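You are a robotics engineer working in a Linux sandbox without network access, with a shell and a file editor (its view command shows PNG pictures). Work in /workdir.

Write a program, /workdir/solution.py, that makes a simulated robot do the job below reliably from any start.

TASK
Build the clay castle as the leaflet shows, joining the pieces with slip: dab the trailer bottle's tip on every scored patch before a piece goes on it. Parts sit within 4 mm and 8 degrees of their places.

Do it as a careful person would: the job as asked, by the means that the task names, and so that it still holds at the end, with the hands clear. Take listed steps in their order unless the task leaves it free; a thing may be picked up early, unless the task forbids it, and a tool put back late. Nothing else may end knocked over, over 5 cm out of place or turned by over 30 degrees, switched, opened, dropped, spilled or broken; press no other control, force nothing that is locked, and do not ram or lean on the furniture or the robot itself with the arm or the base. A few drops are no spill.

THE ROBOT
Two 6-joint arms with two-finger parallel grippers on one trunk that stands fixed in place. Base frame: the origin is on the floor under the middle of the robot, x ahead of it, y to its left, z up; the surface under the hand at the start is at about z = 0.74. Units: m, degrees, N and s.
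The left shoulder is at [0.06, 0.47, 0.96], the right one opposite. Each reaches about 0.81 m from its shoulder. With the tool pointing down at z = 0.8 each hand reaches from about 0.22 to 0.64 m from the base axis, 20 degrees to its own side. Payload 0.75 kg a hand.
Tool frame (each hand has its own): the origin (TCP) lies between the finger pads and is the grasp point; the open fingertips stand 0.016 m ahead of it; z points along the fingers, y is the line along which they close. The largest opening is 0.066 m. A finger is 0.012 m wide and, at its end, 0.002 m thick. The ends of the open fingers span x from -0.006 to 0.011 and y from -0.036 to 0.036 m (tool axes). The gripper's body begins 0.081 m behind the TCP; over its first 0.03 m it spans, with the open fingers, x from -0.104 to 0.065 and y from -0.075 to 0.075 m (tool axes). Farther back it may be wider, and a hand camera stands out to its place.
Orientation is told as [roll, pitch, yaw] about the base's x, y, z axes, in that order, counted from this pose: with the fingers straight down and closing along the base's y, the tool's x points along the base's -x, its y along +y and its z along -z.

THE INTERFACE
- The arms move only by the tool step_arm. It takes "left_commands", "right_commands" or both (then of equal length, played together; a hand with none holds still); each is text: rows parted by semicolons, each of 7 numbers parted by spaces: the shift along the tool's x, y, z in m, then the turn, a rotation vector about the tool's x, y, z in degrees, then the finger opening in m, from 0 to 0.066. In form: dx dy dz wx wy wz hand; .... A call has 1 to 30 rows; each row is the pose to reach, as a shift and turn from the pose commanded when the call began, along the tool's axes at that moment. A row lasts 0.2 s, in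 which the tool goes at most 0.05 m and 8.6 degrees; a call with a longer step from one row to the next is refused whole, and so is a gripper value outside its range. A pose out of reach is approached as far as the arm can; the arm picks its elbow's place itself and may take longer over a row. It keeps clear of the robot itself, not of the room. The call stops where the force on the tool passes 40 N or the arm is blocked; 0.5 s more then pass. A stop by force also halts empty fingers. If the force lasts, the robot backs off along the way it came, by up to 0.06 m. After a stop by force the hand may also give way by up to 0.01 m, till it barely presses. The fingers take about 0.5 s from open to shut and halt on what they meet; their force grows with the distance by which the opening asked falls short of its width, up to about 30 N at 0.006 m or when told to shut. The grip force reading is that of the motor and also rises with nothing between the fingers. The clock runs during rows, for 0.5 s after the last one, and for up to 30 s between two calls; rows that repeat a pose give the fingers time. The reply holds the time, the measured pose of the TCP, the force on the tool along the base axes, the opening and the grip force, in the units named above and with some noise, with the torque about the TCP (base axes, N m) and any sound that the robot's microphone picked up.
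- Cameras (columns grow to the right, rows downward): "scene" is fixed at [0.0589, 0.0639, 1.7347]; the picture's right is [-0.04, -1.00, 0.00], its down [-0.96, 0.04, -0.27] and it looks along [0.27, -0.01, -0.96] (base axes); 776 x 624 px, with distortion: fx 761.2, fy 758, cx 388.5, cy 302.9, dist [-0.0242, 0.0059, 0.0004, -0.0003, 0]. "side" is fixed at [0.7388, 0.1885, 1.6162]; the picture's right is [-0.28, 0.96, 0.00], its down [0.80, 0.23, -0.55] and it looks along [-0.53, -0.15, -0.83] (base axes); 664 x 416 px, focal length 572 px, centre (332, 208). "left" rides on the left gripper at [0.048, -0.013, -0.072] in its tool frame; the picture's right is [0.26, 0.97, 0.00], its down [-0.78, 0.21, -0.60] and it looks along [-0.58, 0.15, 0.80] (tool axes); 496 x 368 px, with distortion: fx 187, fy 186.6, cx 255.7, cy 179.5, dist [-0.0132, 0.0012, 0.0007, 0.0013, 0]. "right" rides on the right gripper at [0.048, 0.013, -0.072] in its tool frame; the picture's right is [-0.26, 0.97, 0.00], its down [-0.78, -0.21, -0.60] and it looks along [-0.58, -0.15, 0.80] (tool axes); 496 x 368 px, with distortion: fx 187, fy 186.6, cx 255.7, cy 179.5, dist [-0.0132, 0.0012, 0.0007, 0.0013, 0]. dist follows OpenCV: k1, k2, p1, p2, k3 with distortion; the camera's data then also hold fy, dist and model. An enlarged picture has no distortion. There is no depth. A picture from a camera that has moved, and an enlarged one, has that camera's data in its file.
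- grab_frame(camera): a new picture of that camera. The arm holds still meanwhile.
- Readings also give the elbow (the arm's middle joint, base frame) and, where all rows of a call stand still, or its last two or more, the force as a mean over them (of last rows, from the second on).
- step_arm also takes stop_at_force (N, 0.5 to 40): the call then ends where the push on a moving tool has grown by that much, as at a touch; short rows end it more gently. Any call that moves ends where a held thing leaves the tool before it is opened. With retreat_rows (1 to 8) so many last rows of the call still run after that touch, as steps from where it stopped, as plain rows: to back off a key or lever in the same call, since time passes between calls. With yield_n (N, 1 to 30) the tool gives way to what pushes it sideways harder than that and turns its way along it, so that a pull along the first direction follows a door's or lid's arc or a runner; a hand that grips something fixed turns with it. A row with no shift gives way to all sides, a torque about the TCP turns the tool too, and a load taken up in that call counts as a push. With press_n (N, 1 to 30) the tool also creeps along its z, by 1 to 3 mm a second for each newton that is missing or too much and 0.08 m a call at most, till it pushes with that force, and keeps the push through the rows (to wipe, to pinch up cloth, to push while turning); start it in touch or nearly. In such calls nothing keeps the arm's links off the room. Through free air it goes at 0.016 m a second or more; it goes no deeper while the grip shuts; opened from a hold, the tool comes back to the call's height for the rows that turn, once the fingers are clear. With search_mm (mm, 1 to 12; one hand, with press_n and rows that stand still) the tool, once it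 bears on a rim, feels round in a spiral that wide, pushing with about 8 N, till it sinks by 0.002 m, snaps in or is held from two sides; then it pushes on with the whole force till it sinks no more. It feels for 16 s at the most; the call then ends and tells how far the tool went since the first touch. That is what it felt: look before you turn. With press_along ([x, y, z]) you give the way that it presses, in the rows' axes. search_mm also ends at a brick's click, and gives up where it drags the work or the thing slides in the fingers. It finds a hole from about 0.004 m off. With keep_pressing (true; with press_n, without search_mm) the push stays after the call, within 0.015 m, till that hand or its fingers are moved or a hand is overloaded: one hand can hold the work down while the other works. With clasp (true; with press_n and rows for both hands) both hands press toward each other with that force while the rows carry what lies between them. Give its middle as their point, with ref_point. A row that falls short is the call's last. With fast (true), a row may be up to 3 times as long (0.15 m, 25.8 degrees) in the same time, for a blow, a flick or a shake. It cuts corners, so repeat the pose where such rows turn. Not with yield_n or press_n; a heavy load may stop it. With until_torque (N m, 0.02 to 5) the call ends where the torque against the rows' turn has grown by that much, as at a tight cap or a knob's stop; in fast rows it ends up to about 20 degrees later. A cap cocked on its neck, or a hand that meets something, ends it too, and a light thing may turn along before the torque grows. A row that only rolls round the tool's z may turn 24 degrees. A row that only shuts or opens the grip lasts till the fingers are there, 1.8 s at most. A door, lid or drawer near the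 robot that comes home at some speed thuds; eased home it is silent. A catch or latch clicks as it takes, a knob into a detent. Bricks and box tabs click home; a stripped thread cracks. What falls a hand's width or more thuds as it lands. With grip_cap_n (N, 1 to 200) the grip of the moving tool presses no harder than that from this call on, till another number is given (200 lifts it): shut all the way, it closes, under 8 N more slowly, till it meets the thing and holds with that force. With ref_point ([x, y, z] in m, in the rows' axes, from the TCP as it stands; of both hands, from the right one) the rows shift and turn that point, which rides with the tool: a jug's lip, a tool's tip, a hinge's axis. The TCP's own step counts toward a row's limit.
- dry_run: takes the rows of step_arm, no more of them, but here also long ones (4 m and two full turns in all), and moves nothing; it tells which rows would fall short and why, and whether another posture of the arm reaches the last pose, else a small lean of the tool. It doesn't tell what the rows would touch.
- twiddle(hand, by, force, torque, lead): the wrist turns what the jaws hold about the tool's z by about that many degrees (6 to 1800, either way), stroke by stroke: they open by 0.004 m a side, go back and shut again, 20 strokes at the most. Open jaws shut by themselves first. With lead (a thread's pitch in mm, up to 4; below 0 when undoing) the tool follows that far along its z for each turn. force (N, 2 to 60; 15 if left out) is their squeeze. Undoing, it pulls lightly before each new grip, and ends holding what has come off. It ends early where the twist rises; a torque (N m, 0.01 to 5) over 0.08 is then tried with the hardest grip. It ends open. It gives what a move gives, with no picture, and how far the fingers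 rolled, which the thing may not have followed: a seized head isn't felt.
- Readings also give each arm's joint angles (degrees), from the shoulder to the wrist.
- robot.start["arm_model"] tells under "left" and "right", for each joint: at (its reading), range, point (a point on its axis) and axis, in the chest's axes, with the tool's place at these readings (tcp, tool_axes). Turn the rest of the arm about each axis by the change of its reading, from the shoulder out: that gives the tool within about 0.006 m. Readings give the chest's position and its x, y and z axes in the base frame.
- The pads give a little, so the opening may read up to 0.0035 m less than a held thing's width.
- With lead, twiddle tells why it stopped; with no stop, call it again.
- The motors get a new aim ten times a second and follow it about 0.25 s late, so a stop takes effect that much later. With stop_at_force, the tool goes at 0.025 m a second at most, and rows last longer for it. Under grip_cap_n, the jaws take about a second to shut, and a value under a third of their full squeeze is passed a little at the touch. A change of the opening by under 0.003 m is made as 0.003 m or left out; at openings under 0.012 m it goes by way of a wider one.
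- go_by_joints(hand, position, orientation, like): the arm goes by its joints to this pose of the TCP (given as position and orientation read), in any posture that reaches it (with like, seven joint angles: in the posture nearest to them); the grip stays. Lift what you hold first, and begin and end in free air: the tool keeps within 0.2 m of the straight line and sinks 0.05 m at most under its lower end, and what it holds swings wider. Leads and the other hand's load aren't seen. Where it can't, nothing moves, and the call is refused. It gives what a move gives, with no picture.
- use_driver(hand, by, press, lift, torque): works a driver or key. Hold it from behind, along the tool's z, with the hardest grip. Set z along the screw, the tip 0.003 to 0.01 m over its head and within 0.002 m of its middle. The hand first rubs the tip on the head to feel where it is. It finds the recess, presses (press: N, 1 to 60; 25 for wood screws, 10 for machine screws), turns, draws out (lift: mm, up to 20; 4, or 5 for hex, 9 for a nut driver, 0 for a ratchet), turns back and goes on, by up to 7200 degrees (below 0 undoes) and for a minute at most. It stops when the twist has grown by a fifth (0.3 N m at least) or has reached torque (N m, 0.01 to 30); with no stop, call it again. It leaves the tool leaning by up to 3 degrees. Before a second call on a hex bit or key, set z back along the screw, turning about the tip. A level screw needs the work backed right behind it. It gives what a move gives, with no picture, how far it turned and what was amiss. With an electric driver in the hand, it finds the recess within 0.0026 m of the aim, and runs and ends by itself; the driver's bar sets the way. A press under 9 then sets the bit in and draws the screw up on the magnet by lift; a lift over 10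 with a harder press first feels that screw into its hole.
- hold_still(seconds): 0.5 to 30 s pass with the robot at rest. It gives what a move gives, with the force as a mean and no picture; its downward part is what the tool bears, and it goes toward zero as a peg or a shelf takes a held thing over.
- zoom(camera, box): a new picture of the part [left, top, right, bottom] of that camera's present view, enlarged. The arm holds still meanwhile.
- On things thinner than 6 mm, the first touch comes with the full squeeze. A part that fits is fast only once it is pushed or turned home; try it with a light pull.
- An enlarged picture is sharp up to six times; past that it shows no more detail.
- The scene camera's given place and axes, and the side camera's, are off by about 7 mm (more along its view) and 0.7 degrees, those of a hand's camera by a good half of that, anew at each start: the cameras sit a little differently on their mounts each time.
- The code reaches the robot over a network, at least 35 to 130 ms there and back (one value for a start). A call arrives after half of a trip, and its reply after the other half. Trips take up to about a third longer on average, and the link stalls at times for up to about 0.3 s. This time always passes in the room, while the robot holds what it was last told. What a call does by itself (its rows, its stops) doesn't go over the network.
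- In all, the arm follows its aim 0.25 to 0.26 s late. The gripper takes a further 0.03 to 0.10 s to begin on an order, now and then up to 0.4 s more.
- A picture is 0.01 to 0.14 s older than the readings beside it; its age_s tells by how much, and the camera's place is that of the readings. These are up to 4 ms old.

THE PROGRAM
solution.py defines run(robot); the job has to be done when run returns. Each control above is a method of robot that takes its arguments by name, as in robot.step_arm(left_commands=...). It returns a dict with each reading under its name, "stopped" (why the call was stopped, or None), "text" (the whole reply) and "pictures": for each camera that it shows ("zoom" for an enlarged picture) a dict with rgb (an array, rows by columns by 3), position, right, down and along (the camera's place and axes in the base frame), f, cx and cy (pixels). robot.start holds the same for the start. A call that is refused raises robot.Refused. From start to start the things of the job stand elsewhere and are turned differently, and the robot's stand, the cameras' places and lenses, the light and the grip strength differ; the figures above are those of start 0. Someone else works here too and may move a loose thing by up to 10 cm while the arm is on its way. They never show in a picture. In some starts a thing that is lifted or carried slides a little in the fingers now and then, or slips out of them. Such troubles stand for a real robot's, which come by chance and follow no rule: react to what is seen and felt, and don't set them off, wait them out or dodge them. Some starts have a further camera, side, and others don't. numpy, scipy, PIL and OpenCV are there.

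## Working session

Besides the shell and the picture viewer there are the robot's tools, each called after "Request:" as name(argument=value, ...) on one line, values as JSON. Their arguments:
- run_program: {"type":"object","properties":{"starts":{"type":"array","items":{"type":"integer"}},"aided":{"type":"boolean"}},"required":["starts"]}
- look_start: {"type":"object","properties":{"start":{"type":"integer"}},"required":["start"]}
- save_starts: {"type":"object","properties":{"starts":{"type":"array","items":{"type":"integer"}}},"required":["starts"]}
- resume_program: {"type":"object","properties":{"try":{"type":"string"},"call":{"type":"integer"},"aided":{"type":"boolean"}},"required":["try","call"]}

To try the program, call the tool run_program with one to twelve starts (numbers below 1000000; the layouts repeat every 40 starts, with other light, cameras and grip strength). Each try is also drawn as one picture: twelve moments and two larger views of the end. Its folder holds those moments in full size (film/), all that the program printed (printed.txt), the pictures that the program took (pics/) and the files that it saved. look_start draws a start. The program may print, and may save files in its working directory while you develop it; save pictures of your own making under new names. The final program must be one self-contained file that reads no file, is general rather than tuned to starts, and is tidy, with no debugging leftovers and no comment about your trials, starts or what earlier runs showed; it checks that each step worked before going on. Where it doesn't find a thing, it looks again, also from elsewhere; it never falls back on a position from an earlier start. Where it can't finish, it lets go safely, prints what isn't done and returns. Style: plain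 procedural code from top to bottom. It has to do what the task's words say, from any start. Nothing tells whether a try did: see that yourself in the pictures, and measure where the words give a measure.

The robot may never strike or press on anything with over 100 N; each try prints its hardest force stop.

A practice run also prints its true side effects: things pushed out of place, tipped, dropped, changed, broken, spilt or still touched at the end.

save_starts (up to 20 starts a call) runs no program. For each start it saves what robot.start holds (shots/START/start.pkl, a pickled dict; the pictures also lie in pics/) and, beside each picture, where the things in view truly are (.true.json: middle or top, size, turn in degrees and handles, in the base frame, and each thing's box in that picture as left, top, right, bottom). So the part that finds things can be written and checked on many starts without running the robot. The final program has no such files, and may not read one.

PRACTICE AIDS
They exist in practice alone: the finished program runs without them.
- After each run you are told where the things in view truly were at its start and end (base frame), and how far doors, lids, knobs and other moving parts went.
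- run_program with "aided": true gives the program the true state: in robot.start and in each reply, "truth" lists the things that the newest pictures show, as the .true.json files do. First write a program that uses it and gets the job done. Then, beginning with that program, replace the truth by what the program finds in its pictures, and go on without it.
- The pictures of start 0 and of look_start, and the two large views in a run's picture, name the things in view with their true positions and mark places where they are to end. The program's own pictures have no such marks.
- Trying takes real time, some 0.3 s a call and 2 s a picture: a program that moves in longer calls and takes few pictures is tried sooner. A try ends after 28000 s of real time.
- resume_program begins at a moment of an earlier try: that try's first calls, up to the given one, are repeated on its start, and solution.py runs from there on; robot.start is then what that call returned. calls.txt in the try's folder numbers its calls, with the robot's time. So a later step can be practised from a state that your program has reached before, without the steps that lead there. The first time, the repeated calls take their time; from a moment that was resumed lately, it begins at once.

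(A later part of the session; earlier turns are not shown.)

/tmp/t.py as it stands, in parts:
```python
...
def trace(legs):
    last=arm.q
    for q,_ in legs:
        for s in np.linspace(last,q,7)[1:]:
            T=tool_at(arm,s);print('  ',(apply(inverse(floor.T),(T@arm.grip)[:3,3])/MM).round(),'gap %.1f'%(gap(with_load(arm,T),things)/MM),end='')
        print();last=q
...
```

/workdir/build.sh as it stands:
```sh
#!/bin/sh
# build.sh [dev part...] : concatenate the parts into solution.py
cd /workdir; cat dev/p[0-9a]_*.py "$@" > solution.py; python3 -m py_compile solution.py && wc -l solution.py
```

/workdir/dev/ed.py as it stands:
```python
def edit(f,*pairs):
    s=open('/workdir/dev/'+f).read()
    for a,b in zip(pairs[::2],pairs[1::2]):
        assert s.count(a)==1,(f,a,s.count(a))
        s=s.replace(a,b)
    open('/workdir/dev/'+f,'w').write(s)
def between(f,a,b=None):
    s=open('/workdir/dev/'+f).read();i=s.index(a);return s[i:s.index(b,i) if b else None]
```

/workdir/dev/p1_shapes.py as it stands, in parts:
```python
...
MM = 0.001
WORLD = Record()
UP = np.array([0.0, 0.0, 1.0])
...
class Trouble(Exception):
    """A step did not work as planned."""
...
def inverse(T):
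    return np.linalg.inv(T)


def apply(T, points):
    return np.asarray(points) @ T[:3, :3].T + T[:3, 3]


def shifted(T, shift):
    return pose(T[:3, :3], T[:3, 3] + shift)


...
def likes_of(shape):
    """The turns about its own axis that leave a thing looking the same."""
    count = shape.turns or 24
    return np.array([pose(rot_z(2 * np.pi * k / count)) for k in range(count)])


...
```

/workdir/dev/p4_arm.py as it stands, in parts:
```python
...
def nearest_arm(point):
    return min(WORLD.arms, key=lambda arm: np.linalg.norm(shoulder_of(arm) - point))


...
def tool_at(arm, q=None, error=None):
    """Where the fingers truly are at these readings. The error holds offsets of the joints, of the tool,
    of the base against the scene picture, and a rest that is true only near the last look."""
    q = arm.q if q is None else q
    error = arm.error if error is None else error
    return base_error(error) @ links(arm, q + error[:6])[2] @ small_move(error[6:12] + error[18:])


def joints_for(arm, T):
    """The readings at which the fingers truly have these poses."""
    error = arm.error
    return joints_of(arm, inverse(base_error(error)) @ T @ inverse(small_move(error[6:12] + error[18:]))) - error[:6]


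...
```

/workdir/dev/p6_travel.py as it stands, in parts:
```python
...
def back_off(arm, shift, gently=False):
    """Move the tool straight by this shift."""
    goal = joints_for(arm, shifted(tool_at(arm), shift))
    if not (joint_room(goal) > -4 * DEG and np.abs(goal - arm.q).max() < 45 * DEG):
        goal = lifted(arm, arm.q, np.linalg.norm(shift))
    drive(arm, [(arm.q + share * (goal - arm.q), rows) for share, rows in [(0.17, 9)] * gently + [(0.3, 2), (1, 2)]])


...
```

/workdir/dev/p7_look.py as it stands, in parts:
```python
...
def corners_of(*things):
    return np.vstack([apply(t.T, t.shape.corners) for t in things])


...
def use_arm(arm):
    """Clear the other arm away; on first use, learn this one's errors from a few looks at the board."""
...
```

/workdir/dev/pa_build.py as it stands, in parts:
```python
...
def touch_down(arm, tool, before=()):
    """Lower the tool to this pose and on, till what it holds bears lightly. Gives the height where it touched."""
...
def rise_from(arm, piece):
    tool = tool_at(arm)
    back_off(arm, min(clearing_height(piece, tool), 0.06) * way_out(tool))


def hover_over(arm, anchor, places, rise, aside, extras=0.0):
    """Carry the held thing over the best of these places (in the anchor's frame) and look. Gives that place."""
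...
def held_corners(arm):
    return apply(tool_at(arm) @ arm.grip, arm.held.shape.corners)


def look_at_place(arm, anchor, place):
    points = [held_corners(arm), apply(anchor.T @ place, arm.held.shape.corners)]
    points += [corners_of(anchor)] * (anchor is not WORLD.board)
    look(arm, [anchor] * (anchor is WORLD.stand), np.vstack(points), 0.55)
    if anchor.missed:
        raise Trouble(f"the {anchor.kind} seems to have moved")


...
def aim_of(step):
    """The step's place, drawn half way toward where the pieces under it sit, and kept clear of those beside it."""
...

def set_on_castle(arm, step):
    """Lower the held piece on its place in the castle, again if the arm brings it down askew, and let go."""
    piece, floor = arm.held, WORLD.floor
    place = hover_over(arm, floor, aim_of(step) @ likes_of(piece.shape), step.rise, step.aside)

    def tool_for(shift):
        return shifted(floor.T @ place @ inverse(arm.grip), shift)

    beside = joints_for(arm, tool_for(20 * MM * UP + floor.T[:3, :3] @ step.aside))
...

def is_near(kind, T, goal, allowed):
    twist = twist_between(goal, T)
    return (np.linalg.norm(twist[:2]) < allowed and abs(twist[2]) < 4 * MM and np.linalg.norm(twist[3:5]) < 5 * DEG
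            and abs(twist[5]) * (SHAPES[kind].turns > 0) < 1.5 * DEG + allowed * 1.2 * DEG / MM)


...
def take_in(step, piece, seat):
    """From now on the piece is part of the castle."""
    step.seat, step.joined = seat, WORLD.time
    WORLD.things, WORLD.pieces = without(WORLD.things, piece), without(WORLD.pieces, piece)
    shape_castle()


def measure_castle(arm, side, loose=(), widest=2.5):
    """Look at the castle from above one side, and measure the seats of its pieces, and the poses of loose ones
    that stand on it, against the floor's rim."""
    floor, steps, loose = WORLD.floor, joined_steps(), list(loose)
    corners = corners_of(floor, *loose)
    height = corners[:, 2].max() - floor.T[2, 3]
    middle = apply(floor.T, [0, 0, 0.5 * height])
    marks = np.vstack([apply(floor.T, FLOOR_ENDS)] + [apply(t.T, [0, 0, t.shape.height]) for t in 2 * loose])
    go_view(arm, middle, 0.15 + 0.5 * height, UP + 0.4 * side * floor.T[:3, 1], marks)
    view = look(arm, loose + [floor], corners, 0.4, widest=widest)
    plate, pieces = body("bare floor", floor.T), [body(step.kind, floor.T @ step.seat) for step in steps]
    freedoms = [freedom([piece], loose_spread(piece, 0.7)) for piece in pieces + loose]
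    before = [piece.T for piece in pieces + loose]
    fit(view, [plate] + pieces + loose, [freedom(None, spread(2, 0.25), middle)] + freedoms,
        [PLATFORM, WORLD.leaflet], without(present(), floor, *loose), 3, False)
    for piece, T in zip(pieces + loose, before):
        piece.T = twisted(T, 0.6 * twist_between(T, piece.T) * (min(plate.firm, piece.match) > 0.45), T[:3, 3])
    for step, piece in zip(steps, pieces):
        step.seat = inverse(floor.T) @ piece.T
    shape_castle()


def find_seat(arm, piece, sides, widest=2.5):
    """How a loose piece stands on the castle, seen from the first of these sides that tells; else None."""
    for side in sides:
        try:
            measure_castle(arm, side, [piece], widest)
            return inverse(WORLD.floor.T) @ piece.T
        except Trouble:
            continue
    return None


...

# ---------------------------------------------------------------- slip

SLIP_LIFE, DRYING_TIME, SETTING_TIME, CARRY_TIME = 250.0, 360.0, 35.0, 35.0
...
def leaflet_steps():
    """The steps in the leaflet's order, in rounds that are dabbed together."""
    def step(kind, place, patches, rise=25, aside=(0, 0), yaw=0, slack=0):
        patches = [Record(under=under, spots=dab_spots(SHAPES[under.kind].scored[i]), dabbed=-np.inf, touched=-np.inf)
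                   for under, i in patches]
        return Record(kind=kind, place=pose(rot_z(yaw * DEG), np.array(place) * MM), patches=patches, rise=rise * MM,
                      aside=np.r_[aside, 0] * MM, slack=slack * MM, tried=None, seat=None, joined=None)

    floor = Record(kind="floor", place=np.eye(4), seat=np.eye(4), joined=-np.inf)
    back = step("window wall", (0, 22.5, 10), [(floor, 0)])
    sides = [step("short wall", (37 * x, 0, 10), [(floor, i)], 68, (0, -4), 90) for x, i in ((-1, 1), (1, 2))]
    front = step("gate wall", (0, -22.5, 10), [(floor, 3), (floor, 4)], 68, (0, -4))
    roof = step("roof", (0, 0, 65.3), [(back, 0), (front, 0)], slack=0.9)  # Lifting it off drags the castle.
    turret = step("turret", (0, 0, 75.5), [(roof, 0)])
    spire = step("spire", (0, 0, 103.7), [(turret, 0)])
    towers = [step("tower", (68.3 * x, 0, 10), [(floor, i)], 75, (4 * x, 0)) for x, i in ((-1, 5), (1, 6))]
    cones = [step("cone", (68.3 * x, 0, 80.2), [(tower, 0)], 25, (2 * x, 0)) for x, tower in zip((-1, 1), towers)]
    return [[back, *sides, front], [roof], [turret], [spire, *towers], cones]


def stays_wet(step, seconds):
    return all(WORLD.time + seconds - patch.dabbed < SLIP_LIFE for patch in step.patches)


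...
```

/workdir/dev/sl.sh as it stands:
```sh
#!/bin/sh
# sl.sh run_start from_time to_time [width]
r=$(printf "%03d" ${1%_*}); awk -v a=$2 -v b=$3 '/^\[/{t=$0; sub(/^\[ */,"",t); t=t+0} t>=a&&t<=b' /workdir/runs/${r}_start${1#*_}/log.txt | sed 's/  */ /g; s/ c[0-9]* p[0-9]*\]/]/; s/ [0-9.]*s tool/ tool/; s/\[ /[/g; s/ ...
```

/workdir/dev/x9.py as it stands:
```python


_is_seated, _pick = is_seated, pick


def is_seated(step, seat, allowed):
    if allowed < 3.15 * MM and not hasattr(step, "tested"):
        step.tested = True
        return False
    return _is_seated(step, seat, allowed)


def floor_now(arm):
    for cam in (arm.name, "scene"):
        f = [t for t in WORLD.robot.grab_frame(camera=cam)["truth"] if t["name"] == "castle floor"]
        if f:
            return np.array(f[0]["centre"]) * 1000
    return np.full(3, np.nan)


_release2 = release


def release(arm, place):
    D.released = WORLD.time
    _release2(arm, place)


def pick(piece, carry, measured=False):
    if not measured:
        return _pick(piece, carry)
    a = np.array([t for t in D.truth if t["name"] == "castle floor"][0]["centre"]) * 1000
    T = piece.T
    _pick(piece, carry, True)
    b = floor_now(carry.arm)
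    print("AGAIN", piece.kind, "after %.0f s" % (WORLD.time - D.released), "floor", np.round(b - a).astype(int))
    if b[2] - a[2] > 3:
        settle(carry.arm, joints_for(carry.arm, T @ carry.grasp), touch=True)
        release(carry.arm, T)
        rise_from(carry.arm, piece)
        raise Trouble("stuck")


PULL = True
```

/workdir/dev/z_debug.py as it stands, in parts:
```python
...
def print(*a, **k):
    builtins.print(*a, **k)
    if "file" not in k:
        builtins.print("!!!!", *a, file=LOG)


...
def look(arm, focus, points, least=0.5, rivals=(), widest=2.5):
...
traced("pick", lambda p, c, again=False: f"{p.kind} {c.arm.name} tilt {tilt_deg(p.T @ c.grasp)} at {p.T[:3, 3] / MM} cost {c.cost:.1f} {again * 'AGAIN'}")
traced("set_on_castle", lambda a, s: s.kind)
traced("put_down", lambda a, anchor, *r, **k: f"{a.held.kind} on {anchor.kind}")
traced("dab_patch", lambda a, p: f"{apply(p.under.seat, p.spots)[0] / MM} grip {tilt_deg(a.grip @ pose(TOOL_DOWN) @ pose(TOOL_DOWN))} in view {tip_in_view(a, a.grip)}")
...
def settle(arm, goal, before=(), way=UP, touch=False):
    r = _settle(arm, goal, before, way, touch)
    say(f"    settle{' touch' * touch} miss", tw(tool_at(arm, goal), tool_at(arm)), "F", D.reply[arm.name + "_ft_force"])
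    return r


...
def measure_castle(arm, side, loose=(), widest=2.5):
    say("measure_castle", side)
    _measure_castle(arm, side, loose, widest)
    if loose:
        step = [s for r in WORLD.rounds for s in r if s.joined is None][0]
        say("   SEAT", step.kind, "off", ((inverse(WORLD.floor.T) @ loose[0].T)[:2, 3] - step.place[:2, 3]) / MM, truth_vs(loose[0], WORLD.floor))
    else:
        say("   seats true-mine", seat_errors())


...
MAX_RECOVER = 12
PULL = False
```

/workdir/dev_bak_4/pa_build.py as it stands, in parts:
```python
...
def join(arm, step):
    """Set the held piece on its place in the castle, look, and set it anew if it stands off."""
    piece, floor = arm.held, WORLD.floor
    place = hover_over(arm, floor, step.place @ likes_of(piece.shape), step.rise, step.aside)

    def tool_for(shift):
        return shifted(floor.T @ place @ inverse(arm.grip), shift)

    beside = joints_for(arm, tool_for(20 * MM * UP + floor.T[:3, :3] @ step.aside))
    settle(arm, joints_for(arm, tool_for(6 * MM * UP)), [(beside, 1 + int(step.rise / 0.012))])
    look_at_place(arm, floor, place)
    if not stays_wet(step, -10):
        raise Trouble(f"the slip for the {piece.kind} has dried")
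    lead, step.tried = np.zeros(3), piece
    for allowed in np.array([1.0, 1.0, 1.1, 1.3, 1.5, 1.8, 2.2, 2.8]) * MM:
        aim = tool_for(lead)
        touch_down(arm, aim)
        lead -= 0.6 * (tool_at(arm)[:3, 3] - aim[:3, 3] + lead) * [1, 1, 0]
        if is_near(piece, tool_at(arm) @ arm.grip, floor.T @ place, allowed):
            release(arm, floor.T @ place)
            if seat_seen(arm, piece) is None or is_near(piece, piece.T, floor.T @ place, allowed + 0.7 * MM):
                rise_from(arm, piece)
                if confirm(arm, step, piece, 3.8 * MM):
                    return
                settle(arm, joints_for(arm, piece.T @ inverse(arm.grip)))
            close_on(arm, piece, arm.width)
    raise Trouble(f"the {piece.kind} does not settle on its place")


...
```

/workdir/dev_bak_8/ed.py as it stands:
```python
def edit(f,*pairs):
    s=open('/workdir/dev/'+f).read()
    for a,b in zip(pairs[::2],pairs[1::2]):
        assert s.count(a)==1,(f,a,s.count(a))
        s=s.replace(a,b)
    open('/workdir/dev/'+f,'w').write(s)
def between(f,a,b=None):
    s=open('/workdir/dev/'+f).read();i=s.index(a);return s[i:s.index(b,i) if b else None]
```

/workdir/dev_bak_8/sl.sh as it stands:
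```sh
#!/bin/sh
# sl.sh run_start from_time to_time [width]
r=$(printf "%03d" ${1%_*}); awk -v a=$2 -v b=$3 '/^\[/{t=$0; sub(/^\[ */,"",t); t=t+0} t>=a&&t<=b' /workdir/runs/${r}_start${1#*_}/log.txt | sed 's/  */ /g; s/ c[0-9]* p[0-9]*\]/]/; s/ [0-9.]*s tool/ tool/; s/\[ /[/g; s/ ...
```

```bash
cd /workdir/dev; grep -h "SEAT\|take_in\|!!!!" ../runs/051_start4010/log.txt | cut -c1-130 | head -34; grep -h "SEAT" ../runs/051_start40[02][03]/log.txt | sed 's/.*SEAT//' | cut -c1-90
```

```text
[  326 c180 p60]    SEAT window wall off [-0.1  0.4] true-mine [0.9 1.5 0.4]
!!!! AGAIN window wall after 17 s floor [-1  0  0]
[  354 c198 p66]    SEAT window wall off [0.5 0.4] true-mine [0.8 1.  0.4]
[  354 c198 p66] take_in window wall age [146]
[  388 c219 p72]    SEAT short wall off [-0.9  1.3] true-mine [-2.2  0.3  1.5]
!!!! AGAIN short wall after 15 s floor [-1  0  0]
[  416 c239 p78]    SEAT short wall off [ 1.1 -1.1] true-mine [-0.6  1.1  0.6]
[  416 c239 p78] take_in short wall age [186]
[  451 c259 p84]    SEAT short wall off [0.3 0.3] true-mine [0.7 0.5 0.7]
!!!! AGAIN short wall after 13 s floor [0 0 0]
[  477 c278 p90]    SEAT short wall off [0.8 0.3] true-mine [ 0.7 -0.1  0.6]
[  477 c278 p90] take_in short wall age [232]
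[  769 c355 p109]    SEAT gate wall off [-0.2 -0.3] true-mine [0.4 0.7 0.6]
!!!! AGAIN gate wall after 18 s floor [1 0 0]
!!!! 785 s: the right hand lost its hold
[  813 c383 p124]    SEAT gate wall off [ 5.3 -8.4] true-mine [-0.3  0.1  0.8]
[  813 c383 p124] take_in gate wall age [156, 116]
!!!! 848 s: the right arm cannot reach there
[  958 c455 p150]    SEAT roof off [ 1.5 -1.2] true-mine [-0.8 -0.5  0.6]
!!!! AGAIN roof after 14 s floor [-4 -4 17]
!!!! 972 s: stuck
[  984 c479 p163]    SEAT roof off [ 1.9 -1. ] true-mine [-0.  -0.2  0.6]
[  984 c479 p163] take_in roof age [105, 86]
!!!! PULL roof tool 4 floor 4 piece 4
[ 1154 c557 p184]    SEAT turret off [ 1.9 -0.6] true-mine [-0.2  0.6  0.6]
!!!! AGAIN turret after 14 s floor [-1  0  0]
[ 1177 c575 p190]    SEAT turret off [0.8 0.6] true-mine [ 0.6 -0.4  0.7]
[ 1177 c575 p190] take_in turret age [86]
!!!! PULL turret tool 1 floor 1 piece 1
[ 1346 c655 p212]    SEAT spire off [0.2 0.4] true-mine [ 0.7 -0.   0.4]
!!!! AGAIN spire after 17 s floor [0 0 0]
[ 1373 c674 p218]    SEAT spire off [-0.1 -0.9] true-mine [ 0.1 -0.3  0.3]
[ 1373 c674 p218] take_in spire age [122]
[ 1423 c699 p226]    SEAT tower off [-0.4  0.8] true-mine [-1.3  0.4  1. ]
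 window wall off [0.2 0.5] true-mine [0.6 0.2 0.6]
 window wall off [0.6 0.5] true-mine [0.5 0.7 0.6]
 short wall off [ 0.4 -0.1] true-mine [0.6 0.4 0.5]
 short wall off [0.3 0.3] true-mine [0.3 0.3 0.5]
 short wall off [-0.2 -0.2] true-mine [-1.1 -0.1  0.6]
 gate wall off [0.2 0.1] true-mine [0.  0.2 0.6]
 roof off [-0.4 -0.4] true-mine [ 0.2 -0.1  0.8]
 roof off [-0.2 -0.4] true-mine [-0.8  1.1  0.8]
 turret off [-0.1 -0.6] true-mine [0.5 0.1 0.6]
 turret off [ 1.3 -0.8] true-mine [-0.2  0.7  0.6]
 spire off [ 1.2 -0.4] true-mine [1.5 0.4 1.2]
 spire off [ 2.4 -1. ] true-mine [1.1 0.5 1.2]
 spire off [ 2.7 -1.3] true-mine [0.3 0.7 1.2]
 spire off [ 2.8 -0.3] true-mine [-1.   0.9  1.2]
 tower off [-1.8  0. ] true-mine [0.2 0.3 1.2]
 tower off [ 0.7 -0.1] true-mine [-0.4  0.8  0.1]
 tower off [0.5 0.1] true-mine [-0.2 -0.1 -0. ]
 cone off [ 0.9 -0.3] true-mine [ 0.1 -0.2  0.6]
 cone off [ 0.5 -0.3] true-mine [0.  0.4 0.6]
 cone off [0.3 0. ] true-mine [-0.6  0.4  0.2]
 cone off [0.4 0.5] true-mine [-0.9 -0.7  0.1]
 window wall off [-0.2  0.1] true-mine [0.  0.3 0.6]
 window wall off [ 0.8 -1.4] true-mine [-0.3  0.2  0.6]
 short wall off [-0.  -1.7] true-mine [0.3 0.1 0.6]
 short wall off [-0.5 -1.9] true-mine [-0.1  0.6  0.6]
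 short wall off [-0.9 -0.6] true-mine [-0.6  1.1  0.7]
 gate wall off [ 0.8 -0.6] true-mine [0.5 0.3 0.6]
 roof off [ 2.2 -0.6] true-mine [-0.2 -1.2  1.7]
 roof off [ 1.7 -0.2] true-mine [0.2 0.4 1.7]
 turret off [ 0.3 -0.1] true-mine [0.9 0.9 0.6]
 turret off [ 1.2 -0.9] true-mine [ 0.1 -0.   0.7]
 spire off [1.3 0.4] true-mine [ 0.5 -0.3  0.4]
 spire off [1.4 0.2] true-mine [ 0.3 -0.3  0.3]
 tower off [0.3 0.1] true-mine [ 1.  -0.9 -0. ]
 tower off [-0.1  0. ] true-mine [ 0.8 -0.5 -0. ]
 tower off [-0.8 -0.4] true-mine [0.7 0.7 0.5]
 tower off [-2.   1.2] true-mine [ 0.3 -0.   0.4]
 cone off [ 0.2 -0.7] true-mine [0.2 0.  0.3]
 cone off [ 0.1 -0.3] true-mine [-0.4  0.2  0.4]
 cone off [0.1 0.4] true-mine [-0.4 -0.3  0.8]
 cone off [-1.2  1.8] true-mine [1.2 0.2 0.7]
```

```bash
cd /workdir/dev; grep -n "set_on_castle spire" ../runs/051_start4003/log.txt | head -3;  t=$(grep "set_on_castle spire" ../runs/051_start4003/log.txt | sed -n 2p | sed 's/^\[ *//' | cut -d' ' -f1); sh sl.sh 51_4003 $((t-8)) $((t+52)) 200 | grep -v touch_down
```

```text
441:[  932 c509 p166] set_on_castle spire
461:[  962 c529 p173] set_on_castle spire
479:[  986 c547 p179] set_on_castle spire
[956] miss [0.8 0.9 1.5][0. -0.3 0.2] F [0.2, 0.1, 1.7]
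[956] L134 r q1.03 h tool[0.2 0.2 -0.6][0.1 0.2 -0.]
[959] miss [-0.1 -0.6 0.6][0 0.1 -0.1] F [0.9, 0.5, 1.8]
[960] fingers 0.0 -> 35.0
!!!! AGAIN spire after 15 s floor [0 -1 0]
[962] set_on_castle spire
[964] L135 r q0.65 h0.95 tool[-0.2 -0.1 0.4][0 -0.1 -0.1] floor(375,0.67,0.49)[-0.6 -0.4 -0.][0. 0. 0.1] held(181)[-0.1 0.1 -0.4][0. -0.3 -0.2] true-mine [0.2 -0.2 0.7]
[966] miss [-0.2 0.8 -0.4][0.3 0.1 0.1] F [0.9, 0.9, 2.0]
[966] L136 r q0.86 h0.97 tool[0 0 0.3][0. 0 -0.] held(179)[-0.1 0 0.][0. -0.1 0.] true-mine [0.6 -0.2 0.5]
[969] miss [-0.1 -0.2 -0.][-0.1 0 0.] F [1.3, 1.0, 2.1]
[969] L137 r q0.73 h0.95 tool[0.1 0.5 -0.][0.1 0 -0.] held(178)[0 0 0.1][0. 0.1 0.] true-mine [-0.4 -0.8 0.4]
[972] touch miss [0.5 -0.3 3.4][-0.3 -0.1 -0.1] F [2.7, 2.3, 9.5]
[974] fingers 60.0 -> 60.0
[975] measure_castle 1
[978] L138 r q0.87 h tool[-0.1 -0.2 -0.7][-0.1 -0.1 0.] spire(113,0.93,0.74)[-0.7 -0.8 0.][0 0 -0.2] floor(527,0.89,0.85)[0.1 0.5 -0.][0. 0. -0.1] true-mine [1. 0.4 1.3]
[978] SEAT spire off [2.4 -1.] true-mine [1.1 0.5 1.2]
[978] pick spire right tilt 30 at [462.7 -199.6 851.9] cost 2.1 AGAIN
[982] miss [0.3 0.5 -0.][0 0 -0.1] F [1.3, 0.3, 1.6]
[982] L139 r q1.01 h tool[-0.1 0.1 -0.2][0. 0.2 0.1]
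[984] miss [-0.5 -0.9 -0.6][0 0.2 -0.1] F [-1.8, -1.6, 1.3]
[985] fingers 0.0 -> 35.0
!!!! AGAIN spire after 15 s floor [0 0 0]
[986] set_on_castle spire
[988] L140 r q0.62 h0.96 tool[-0.1 -0.1 0.5][0 -0.1 -0.1] floor(368,0.64,0.47)[-0.6 -0.5 -0.][0. 0. 0.1] held(182)[0.1 0. -0.8][-0.1 -0.2 -0.] true-mine [0. 0.5 0.6]
[991] miss [0.3 0.7 0.2][-0.1 -0.1 0.4] F [0.8, 0.2, 2.0]
[991] L141 r q0.84 h0.96 tool[-0.3 0. 0.][0 0. 0.] held(180)[-0.1 0. 0.][-0.1 0 -0.] true-mine [-0.5 0. 0.1]
[994] miss [-0.3 0.1 0.2][0 0. -0.1] F [0.2, 0.4, 2.1]
[994] L142 r q0.84 h0.96 tool[0.3 0.7 0.][0.1 -0.1 0.1] held(182)[0 -0.1 0.][0.1 0 0.1] true-mine [-0.3 -1.5 0.1]
[997] touch miss [0. -0.2 3.4][0.1 -0.1 -0.1] F [0.4, 0.3, 4.8]
[998] fingers 60.0 -> 60.0
[1000] measure_castle 1
[1003] L143 r q0.86 h tool[-0.2 -0.5 -0.6][0 0 0.1] spire(113,0.90,0.66)[-0.6 -0.8 0.][0 0 -0.1] floor(527,0.88,0.85)[0.2 1. -0.][-0.1 0. -0.1] true-mine [0.3 0.7 1.3]
[1003] SEAT spire off [2.7 -1.3] true-mine [0.3 0.7 1.2]
[1003] pick spire right tilt 30 at [462.3 -199.7 851.8] cost 2.1 AGAIN
[1006] miss [0.6 0. -1.9][-0.4 -0.1 -0.] F [3.0, 2.3, 1.8]
[1006] L144 r q1.01 h tool[0.3 0.3 -0.8][0. 0.1 0.]
[1009] miss [-0.2 0 2.7][0.7 -0.1 -0.1] F [0.6, 1.0, 3.0]
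[1011] miss [0.7 0.4 0.3][-0.2 -0.2 0.2] F [0.9, 0.7, 2.1]
[1013] fingers 0.0 -> 35.0
!!!! AGAIN spire after 17 s floor [-4 -1 18]
```

```bash
cd /workdir/dev; cat > /tmp/e.py <<'EOF'
from ed import *
f='pa_build.py'
edit(f, between(f,'def set_on_castle(arm, step):','def is_near('), '''def set_on_castle(arm, step, aim):
    """Lower the held piece on this place in the castle, again if the arm brings it down askew, and let go."""
    piece, floor = arm.held, WORLD.floor
    place = hover_over(arm, floor, aim @ likes_of(piece.shape), step.rise, step.aside)

    def tool_for(shift):
        return shifted(floor.T @ place @ inverse(arm.grip), shift)

    beside = joints_for(arm, tool_for(20 * MM * UP + floor.T[:3, :3] @ step.aside))
    if settle(arm, joints_for(arm, tool_for(6 * MM * UP)), [(beside, 1 + int(step.rise / 0.012))]) > 10 * MM:
        raise Trouble(f"the {piece.kind} met something on its way down")
    look_at_place(arm, floor, place)
    if not stays_wet(step, 0):
        raise Trouble(f"the slip for the {piece.kind} has dried")
    step.tried, lead = piece, np.zeros(3)
    for allowed in np.array([1.1, 1.2, 1.4, 1.8, 2.4, 3.2, 6.0]) * MM + step.slack / 2:
        height = touch_down(arm, tool_for(lead))
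        if height > 12 * MM:
            raise Trouble(f"the {piece.kind} met something on its way down")
        if abs(height) > 3.5 * MM:  # The touch tells better than the pictures how low it hangs.
            arm.grip = arm.first_grip = inverse(tool_at(arm)) @ shifted(tool_at(arm) @ arm.grip, -height * UP)
            arm.jolted = True
            look_at_place(arm, floor, place)
        elif is_near(piece.kind, tool_at(arm) @ arm.grip, floor.T @ place, allowed):
            release(arm, floor.T @ place)
            return rise_from(arm, piece)
        else:
            miss = (tool_at(arm) @ arm.grip - floor.T @ place)[:3, 3] * [1, 1, 0]
            lead = np.clip(lead - 0.6 * miss, -allowed - 0.3 * MM, allowed + 0.3 * MM)
    raise Trouble(f"the {piece.kind} does not settle on its place")


def lift_off(piece, carry):
    """Take a piece off the castle again. If its slip has set, the castle comes along and is put back: False."""
    arm, place = carry.arm, piece.T
    pick(piece, carry, True)
    try:
        look(arm, [WORLD.floor], np.vstack([held_corners(arm), corners_of(WORLD.floor)]), 0.55, widest=1.0)
        return True
    except Trouble:
        settle(arm, joints_for(arm, place @ inverse(arm.grip)), touch=True)
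        release(arm, place)
        rise_from(arm, piece)
        return False


def join(piece, carry, step):
    """Carry a piece to its place and look at it from above. One that stands off is set anew."""
    arm, floor, aim = carry.arm, WORLD.floor, aim_of(step)
    pick(piece, carry)
    set_on_castle(arm, step, aim)
    for allowed in np.array([2.2, 2.6, 3.0, 3.4, np.inf]) * MM + step.slack:
        side = 1 if apply(inverse(floor.T) @ tool_at(arm), arm.mount[:3, 3])[1] > 0 else -1
        seat = find_seat(arm, step, piece, [side, -side])
        if seat is None:
            piece.lost = True
            raise Trouble(f"the {piece.kind} is not seen on the castle")
        if is_seated(step, seat, allowed) or not stays_wet(step, CARRY_TIME):
            break
        if is_seated(step, seat, 4.5 * MM):
            aim = shifted(aim, (aim_of(step) - seat)[:3, 3] * [0.45, 0.45, 0])
        try:
            if not lift_off(piece, carry):
                break
            set_on_castle(arm, step, aim)
        except Trouble as trouble:
            if not piece.lost:
                raise
            print(f"{WORLD.time:.0f} s: {trouble}")
            back_off(arm, 0.02 * UP)
    take_in(step, piece, seat)
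    measure_castle(arm, -side)


''')
edit(f, between(f,'def find_seat(','# ---------------------------------------------------------------- slip'), '''def find_seat(arm, step, piece, sides):
    """How a loose piece stands on the step's place, seen from the first of these sides that tells; else None."""
    last = vars(piece).copy()
    if piece.lost or not is_seated(step, inverse(WORLD.floor.T) @ piece.T, 14 * MM):
        piece.T = WORLD.floor.T @ max(step.place @ likes_of(piece.shape),
                                      key=lambda place: np.trace((WORLD.floor.T @ place).T @ piece.T))
    piece.lost, piece.flat, piece.sure, piece.known = False, True, True, True
    for side in sides:
        try:
            measure_castle(arm, side, [piece])
        except Trouble:
            continue
        if is_seated(step, inverse(WORLD.floor.T) @ piece.T, 14 * MM):
            return inverse(WORLD.floor.T) @ piece.T
    vars(piece).update(last)
    return None


def review(step):
    """After a trouble, see whether the piece that was being set down stands on its patch; then its slip has set."""
    piece, arm, step.tried = step.tried, nearest_arm(apply(WORLD.floor.T, step.place[:3, 3])), None
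    use_arm(arm)
    seat = find_seat(arm, step, piece, [-1, 1])
    if seat is not None:
        take_in(step, piece, seat)


''','def measure_castle(arm, side, loose=(), widest=2.5):','def measure_castle(arm, side, loose=()):','corners, 0.4, widest=widest)','corners, 0.4, widest=3.2)',
'slack=0.9)  # Lifting it off drags the castle.','slack=1.1)  # Its two patches take hold soon.',
'step.place @ likes_of(piece.shape),\n                                      key=lambda place: np.trace((WORLD.floor.T @ place).T @ piece.T))',
'step.place @ likes_of(piece.shape),\n                                      key=lambda place: np.sum((WORLD.floor.T @ place * piece.T)[:3, :3]))')
f='z_debug.py'
edit(f,'def measure_castle(arm, side, loose=(), widest=2.5):','def measure_castle(arm, side, loose=()):','side, loose, widest)','side, loose)','lambda a, s: s.kind)\ntraced("put_down"','lambda a, s, aim: s.kind)\ntraced("lift_off", None, lambda r: "FREE" if r else "STUCK")\ntraced("put_down"')
edit('x9.py',between('x9.py','    if b[2] - a[2] > 3:','PULL = True'),'\n\n','PULL = True','PULL = False')
EOF
PYTHONPATH=. python /tmp/e.py; sed -n '/^def likes_of/,/^def /p' p[0-9a]_*.py; sed -n '/^def locate/,/^def hand_plan/p' p8_locate.py | head -70
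```

```text
def likes_of(shape):
    """The turns about its own axis that leave a thing looking the same."""
    count = shape.turns or 24
    return np.array([pose(rot_z(2 * np.pi * k / count)) for k in range(count)])


PLATFORM = body("platform", np.eye(4))
TABLE = body("table", np.eye(4))


# ---------------------------------------------------------------- pictures

def make_view(rgb, T, f, cx, cy):
def locate(plan, check):
    """Search a plan for the lost things; with check, first see whether the others are still in their places."""
    survey, stand, bottle = prepare_survey(plan, WORLD.board, WORLD.leaflet), WORLD.stand, WORLD.bottle
    for thing in present():
        trial = body(thing.kind, thing.T)
        survey.things, accepted = without(present(), thing), survey.things
        judge(survey, trial, loose_spread(thing, 1.0))
        survey.things = accepted
        thing.lost = check and trial.score < 0.95 and (trial.seen > 30 or thing is not bottle)
        if not thing.lost:
            if check and thing.flat and miss_of(trial.T, thing.T)[0] > 4 * MM:
                thing.T = trial.T
            accept(survey, thing)
    bottle.lost = bottle.lost or (stand.lost and among(bottle, present()))
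    lost = [t for t in without(WORLD.things, bottle) if t.lost]
    kinds = ["bottle in stand" if t is stand and bottle.lost else outline_kind(t) for t in lost]
    for found in detect(survey, kinds) if lost else ():
        take_over(next(t for t, kind in zip(lost, kinds) if t.lost and kind == found.kind), found, survey)
    if stand.lost:
        grid = project(survey.coarse, board_grid(np.arange(-0.36, 0.4, 0.05), np.arange(-0.1, 0.16, 0.05), [0.04]))
        for found in detect(survey, ["stand"], [(pixel, 1.0) for pixel in grid]):
            take_over(stand, found, survey)
    if bottle.lost and not stand.lost:
        home = body("bottle", stand.T @ IN_STAND)
        survey.things = [t for t in survey.things if "stand" not in t.kind] + [stand]
        judge(survey, home, spread([1, 1, 2], [2, 2, 0]))
        elsewhere = detect(survey, ["bottle"]) if home.match < 0.5 else []
        if elsewhere:
            take_over(bottle, elsewhere[0], survey)
        elif home.match > 0.3:
            bottle.T, bottle.lost, bottle.flat, bottle.sure = stand.T @ IN_STAND, False, False, True
    tell_long_walls_apart()


def find_things():
    """Look over the table with the scene camera, and with the hands for what that does not show."""
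    locate(scene_plan(), True)
    left, right = WORLD.arms
    for arm, along in ((left, -0.2), (left, -0.38), (right, 0.0), (right, 0.24)):
        if any(t.lost for t in WORLD.things) and arm.held is None and not WORLD.floor.lost:
            locate(hand_plan(arm, along), False)
    for thing in WORLD.things:
        thing.missed = False


def bottle_is_home():
    return np.linalg.norm((inverse(WORLD.stand.T @ IN_STAND) @ WORLD.bottle.T)[:3, 3]) < 15 * MM


def aligned(T, piece):
    """Of the poses that have the same outline as T, the one turned least from the piece's."""
    turns = [v.turn for v in piece.variants] or [np.eye(4)]
    return max((T @ turn @ like for turn in turns for like in likes_of(piece.shape)),
               key=lambda A: np.trace(A[:3, :3].T @ piece.T[:3, :3]))


def telling_side(piece, sides_seen):
    """The direction from which a look would tell most about a piece."""
    faces = [(piece.T @ v.turn)[:3, 2] for v in piece.variants if v.odds > piece.variants[0].odds - 2.01]
    if "wall" in piece.kind:
        faces = [piece.T[:3, 1], -piece.T[:3, 1]]
    home = shoulder_of(nearest_arm(middle_of(piece))) - middle_of(piece)
    sides = [np.array([0.7 * np.cos(a), 0.7 * np.sin(a), 0.71]) for a in np.arange(16) * np.pi / 8]
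    return max(sides, key=lambda side: sum(np.clip(face @ side, 0, 0.6) for face in faces) * (not piece.known)
               + 0.5 * home @ side - 2 * sum(max(side @ seen - 0.55, 0) for seen in sides_seen))


def refute(piece):
    piece.lost = True
    WORLD.refuted.append((outline_kind(piece), middle_of(piece)))
```

```bash
cd /workdir; grep -h -B1 "SEAT" runs/051*/log.txt | grep -o "[a-z]*([0-9]*,[0-9.]*,[0-9.]*)\[[^f]* floor" | sed 's/\[.*//' | tr '(,)' '   ' | sort -k3 -n | head -8 | tr '\n' ';'; ./build.sh dev/z_debug.py dev/x9.py
```

```text
wall 97 0.57 0.45 ;tower 99 0.65 0.53 ;wall 101 0.65 0.53 ;turret 90 0.68 0.51 ;wall 118 0.68 0.48 ;wall 212 0.70 0.66 ;spire 121 0.72 0.62 ;tower 120 0.72 0.55 ;2842 solution.py
```

Request:
run_program(starts=[4009,4032,4014], aided=true)

```text
start 4009: the program ran to its end; ended at 1509 s after 684 calls; force stops 0; side effects: none; picture: runs/052_start4009/film.png
truly, at the start (base frame, m): castle floor middle [0.538, 0.031, 0.753], turned -76.0 degrees; gate wall middle [0.473, 0.22, 0.776], turned -90.0 degrees; window wall middle [0.545, 0.205, 0.776], turned -90.0 degrees; short wall middle [0.639, 0.294, 0.763], turned 5.0 degrees; round tower middle [0.537, 0.349, 0.783], turned -112.0 degrees; cone roof middle [0.377, -0.149, 0.769], turned -77.0 degrees; short wall middle [0.369, 0.165, 0.776], turned 134.0 degrees; round tower middle [0.364, 0.22, 0.783], turned -42.0 degrees; cone roof middle [0.389, -0.26, 0.769], turned 74.0 degrees; battlement roof middle [0.525, -0.148, 0.758], turned -90.0 degrees; square turret middle [0.437, 0.112, 0.762], turned -109.0 degrees; pyramid spire middle [0.369, 0.074, 0.765], turned 154.0 degrees; slip trailer bottle middle [0.495, -0.255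, 0.829], turned -90.0 degrees; trailer stand middle [0.495, -0.255, 0.786], turned -90.0 degrees; clay pieces board middle [0.465, 0.03, 0.744], turned -90.0 degrees; wire scoring tool middle [0.619, 0.309, 0.746], turned -86.0 degrees
truly, at the end (base frame, m): castle floor middle [0.455, 0.324, 0.753], turned -77.0 degrees; gate wall middle [0.439, 0.314, 0.786], turned 104.0 degrees; window wall middle [0.487, 0.332, 0.786], turned -76.0 degrees; short wall middle [0.467, 0.29, 0.786], turned -168.0 degrees; round tower middle [0.567, 0.305, 0.766], turned -144.0 degrees; cone roof middle [0.377, -0.149, 0.769], turned -77.0 degrees; short wall middle [0.452, 0.361, 0.786], turned 14.0 degrees; round tower middle [0.365, 0.22, 0.783], turned -42.0 degrees; cone roof middle [0.389, -0.26, 0.769], turned 74.0 degrees; battlement roof middle [0.525, -0.148, 0.758], turned -90.0 degrees; square turret middle [0.437, 0.112, 0.762], turned -108.0 degrees; pyramid spire middle [0.37, 0.074, 0.765], turned 154.0 degrees; slip trailer bottle middle [0.495, -0.255, 0.829], turned -90.0 degrees; trailer stand middle [0.495, -0.255, 0.786], turned -90.0 degrees; castle leaflet middle [0.722, 0.01, 0.873], turned -90.0 degrees; clay pieces board middle [0.466, 0.03, 0.744], turned -90.0 degrees
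AGAIN window wall after 18 s floor [-3  3 18]
AGAIN window wall after 17 s floor [-2  2 21]
AGAIN short wall after 12 s floor [0 0 0]
AGAIN gate wall after 16 s floor [-5  4 16]
AGAIN gate wall after 18 s floor [-5  3 17]
801 s: the gate wall met something on its way down
827 s: the floor is not found
1054 s: the gate wall met something on its way down
1124 s: the left hand could only lay down what it held
1159 s: the gate wall is not where the right hand expected it
1188 s: the gate wall is not where the right hand expected it
1222 s: the gate wall seems to have moved
1265 s: the gate wall is not where it seemed to lie
1309 s: the gate wall is not where it seemed to lie
1363 s: the gate wall is not where it seemed to lie
1436 s: the gate wall is not where it seemed to lie
1509 s: the gate wall is not where it seemed to lie

start 4032: the program ran to its end; ended at 1588 s after 763 calls; force stops 0; side effects: none; picture: runs/052_start4032/film.png
truly, at the start (base frame, m): castle floor middle [0.514, -0.026, 0.753], turned -176.0 degrees; gate wall middle [0.473, 0.12, 0.776], turned -90.0 degrees; window wall middle [0.545, 0.105, 0.776], turned -90.0 degrees; short wall middle [0.369, 0.126, 0.776], turned -161.0 degrees; round tower middle [0.521, 0.258, 0.783], turned 164.0 degrees; cone roof middle [0.377, -0.178, 0.769], turned -74.0 degrees; short wall middle [0.634, 0.193, 0.757], turned 97.0 degrees; round tower middle [0.416, 0.222, 0.783], turned -92.0 degrees; cone roof middle [0.497, -0.155, 0.769], turned 162.0 degrees; battlement roof middle [0.525, -0.248, 0.758], turned -90.0 degrees; square turret middle [0.377, 0.018, 0.762], turned -23.0 degrees; pyramid spire middle [0.421, -0.328, 0.765], turned -115.0 degrees; slip trailer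 bottle middle [0.495, -0.355, 0.829], turned -90.0 degrees; trailer stand middle [0.495, -0.355, 0.786], turned -90.0 degrees; clay pieces board middle [0.465, -0.07, 0.744], turned -90.0 degrees; castle leaflet middle [0.722, -0.09, 0.873], turned -90.0 degrees
truly, at the end (base frame, m): castle floor middle [0.517, -0.008, 0.753], turned -176.0 degrees; gate wall middle [0.514, 0.008, 0.786], turned 4.0 degrees; window wall middle [0.519, -0.036, 0.786], turned -176.0 degrees; short wall middle [0.48, -0.017, 0.786], turned 95.0 degrees; round tower middle [0.585, -0.011, 0.794], turned -165.0 degrees; cone roof middle [0.448, -0.019, 0.849], turned 169.0 degrees; short wall middle [0.555, -0.012, 0.787], turned 95.0 degrees; round tower middle [0.448, -0.019, 0.793], turned 167.0 degrees; cone roof middle [0.585, -0.009, 0.849], turned 180.0 degrees; battlement roof middle [0.517, -0.013, 0.823], turned 4.0 degrees; square turret middle [0.518, -0.014, 0.839], turned 3.0 degrees; pyramid spire middle [0.518, -0.014, 0.87], turned -86.0 degrees; slip trailer bottle middle [0.491, -0.359, 0.829], turned -89.0 degrees; trailer stand middle [0.492, -0.357, 0.786], turned -91.0 degrees; black engobe brush middle [0.618, 0.65, 0.746], turned -88.0 degrees
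AGAIN window wall after 20 s floor [-4 -4 20]
AGAIN short wall after 17 s floor [-3  2 19]
AGAIN gate wall after 16 s floor [-1  1  0]
AGAIN turret after 20 s floor [-8  6  3]
AGAIN spire after 14 s floor [-1  0  0]
AGAIN tower after 18 s floor [0 0 0]
1476 s: the fingers did not get around the cone
AGAIN cone after 17 s floor [-1 -1  0]

start 4014: the program ran to its end; ended at 886 s after 454 calls; force stops 0; side effects: scoring tool was pushed out of place; picture: runs/052_start4014/film.png
truly, at the start (base frame, m): castle floor middle [0.468, -0.02, 0.753], turned -90.0 degrees; gate wall middle [0.423, 0.17, 0.776], turned -90.0 degrees; window wall middle [0.495, 0.155, 0.776], turned -90.0 degrees; short wall middle [0.393, -0.122, 0.776], turned 3.0 degrees; round tower middle [0.489, 0.302, 0.783], turned 28.0 degrees; cone roof middle [0.31, -0.315, 0.769], turned 122.0 degrees; short wall middle [0.342, 0.271, 0.776], turned 18.0 degrees; round tower middle [0.328, -0.061, 0.783], turned -89.0 degrees; cone roof middle [0.325, -0.216, 0.769], turned -10.0 degrees; battlement roof middle [0.496, -0.192, 0.758], turned -149.0 degrees; square turret middle [0.331, 0.008, 0.762], turned -73.0 degrees; pyramid spire middle [0.308, 0.15, 0.765], turned 177.0 degrees; slip trailer bottle middle [0.445, -0.305, 0.829], turned -90.0 degrees; clay pieces board middle [0.415, -0.02, 0.744], turned -90.0 degrees; trailer stand middle [0.445, -0.305, 0.786], turned -90.0 degrees; wire scoring tool middle [0.573, 0.259, 0.746], turned -86.0 degrees
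truly, at the end (base frame, m): castle floor middle [0.501, -0.078, 0.753], turned -13.0 degrees; gate wall middle [0.423, 0.17, 0.776], turned -90.0 degrees; window wall middle [0.507, -0.049, 0.786], turned -12.0 degrees; short wall middle [0.466, -0.064, 0.786], turned 76.0 degrees; round tower middle [0.489, 0.302, 0.783], turned 28.0 degrees; cone roof middle [0.31, -0.315, 0.769], turned 122.0 degrees; short wall middle [0.366, 0.09, 0.776], turned 60.0 degrees; round tower middle [0.328, -0.061, 0.783], turned -89.0 degrees; cone roof middle [0.325, -0.216, 0.769], turned -10.0 degrees; battlement roof middle [0.496, -0.192, 0.758], turned -149.0 degrees; square turret middle [0.331, 0.008, 0.762], turned -73.0 degrees; pyramid spire middle [0.308, 0.15, 0.765], turned 177.0 degrees; slip trailer bottle middle [0.446, -0.307, 0.829], turned -74.0 degrees; trailer stand middle [0.445, -0.305, 0.786], turned -90.0 degrees; clay pieces board middle [0.415, -0.02, 0.744], turned -90.0 degrees; black engobe brush middle [0.568, 0.7, 0.746], turned -88.0 degrees
AGAIN window wall after 19 s floor [-2  2 21]
AGAIN short wall after 14 s floor [-3 -2 21]
356 s: the floor is not where the right hand expected it
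383 s: the right hand lost its hold
420 s: the short wall is not where it seemed to lie
481 s: the short wall is not where it seemed to lie
530 s: the short wall is not where it seemed to lie
570 s: the short wall is not where the left hand expected it
622 s: the short wall is not where it seemed to lie
676 s: the short wall is not where it seemed to lie
727 s: the short wall is not where it seemed to lie
778 s: the short wall is not where it seemed to lie
833 s: the short wall is not where it seemed to lie
886 s: the short wall is not where it seemed to lie
```

```bash
cd /workdir; ls; ls dev | head -100; cat build.sh; wc -l dev/p*.py
```

```text
__pycache__
build.sh
dev
dev_bak_1
dev_bak_2
dev_bak_3
dev_bak_4
dev_bak_5
dev_bak_6
dev_bak_7
dev_bak_8
mont.py
pics
plans
runs
shots
show.py
solution.py
start0
truth_all.json
ages.py
bare.py
cams.pkl
carrystat.py
dabpics.py
data.py
dbg.py
dettest.py
drops.py
dropstat.py
droptest.py
e1.py
e10.py
e2.py
e3.py
e4.py
e5.py
e6.py
e7.py
e8.py
e9.py
ed.py
floormove.py
floortrace.py
full0.pkl
hbshow.py
heldbench.py
heldjumps.py
heldpic.py
heldstat.py
heldtry.py
joinerr.py
joinstat.py
k0.py
lk.py
mock.py
moved.py
ov.py
p1_shapes.py
p2_vision.py
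p3_survey.py
p4_arm.py
p5_identify.py
p6_travel.py
p7_look.py
p8_locate.py
p9_route.py
pa_build.py
plans.py
raw.py
refine.py
rp.py
score.py
seats.py
seats2.py
seatstat.py
sl.sh
tooltrace.py
x1.py
x2.py
x3.py
x4.py
x5.py
x6.py
x7.py
x8.py
x9.py
z_debug.py
z_resume.py
#!/bin/sh
# build.sh [dev part...] : concatenate the parts into solution.py
cd /workdir; cat dev/p[0-9a]_*.py "$@" > solution.py; python3 -m py_compile solution.py && wc -l solution.py
   248 dev/p1_shapes.py
   268 dev/p2_vision.py
   260 dev/p3_survey.py
   188 dev/p4_arm.py
    82 dev/p5_identify.py
   136 dev/p6_travel.py
   225 dev/p7_look.py
   176 dev/p8_locate.py
   208 dev/p9_route.py
   696 dev/pa_build.py
    16 dev/plans.py
  2503 total
```

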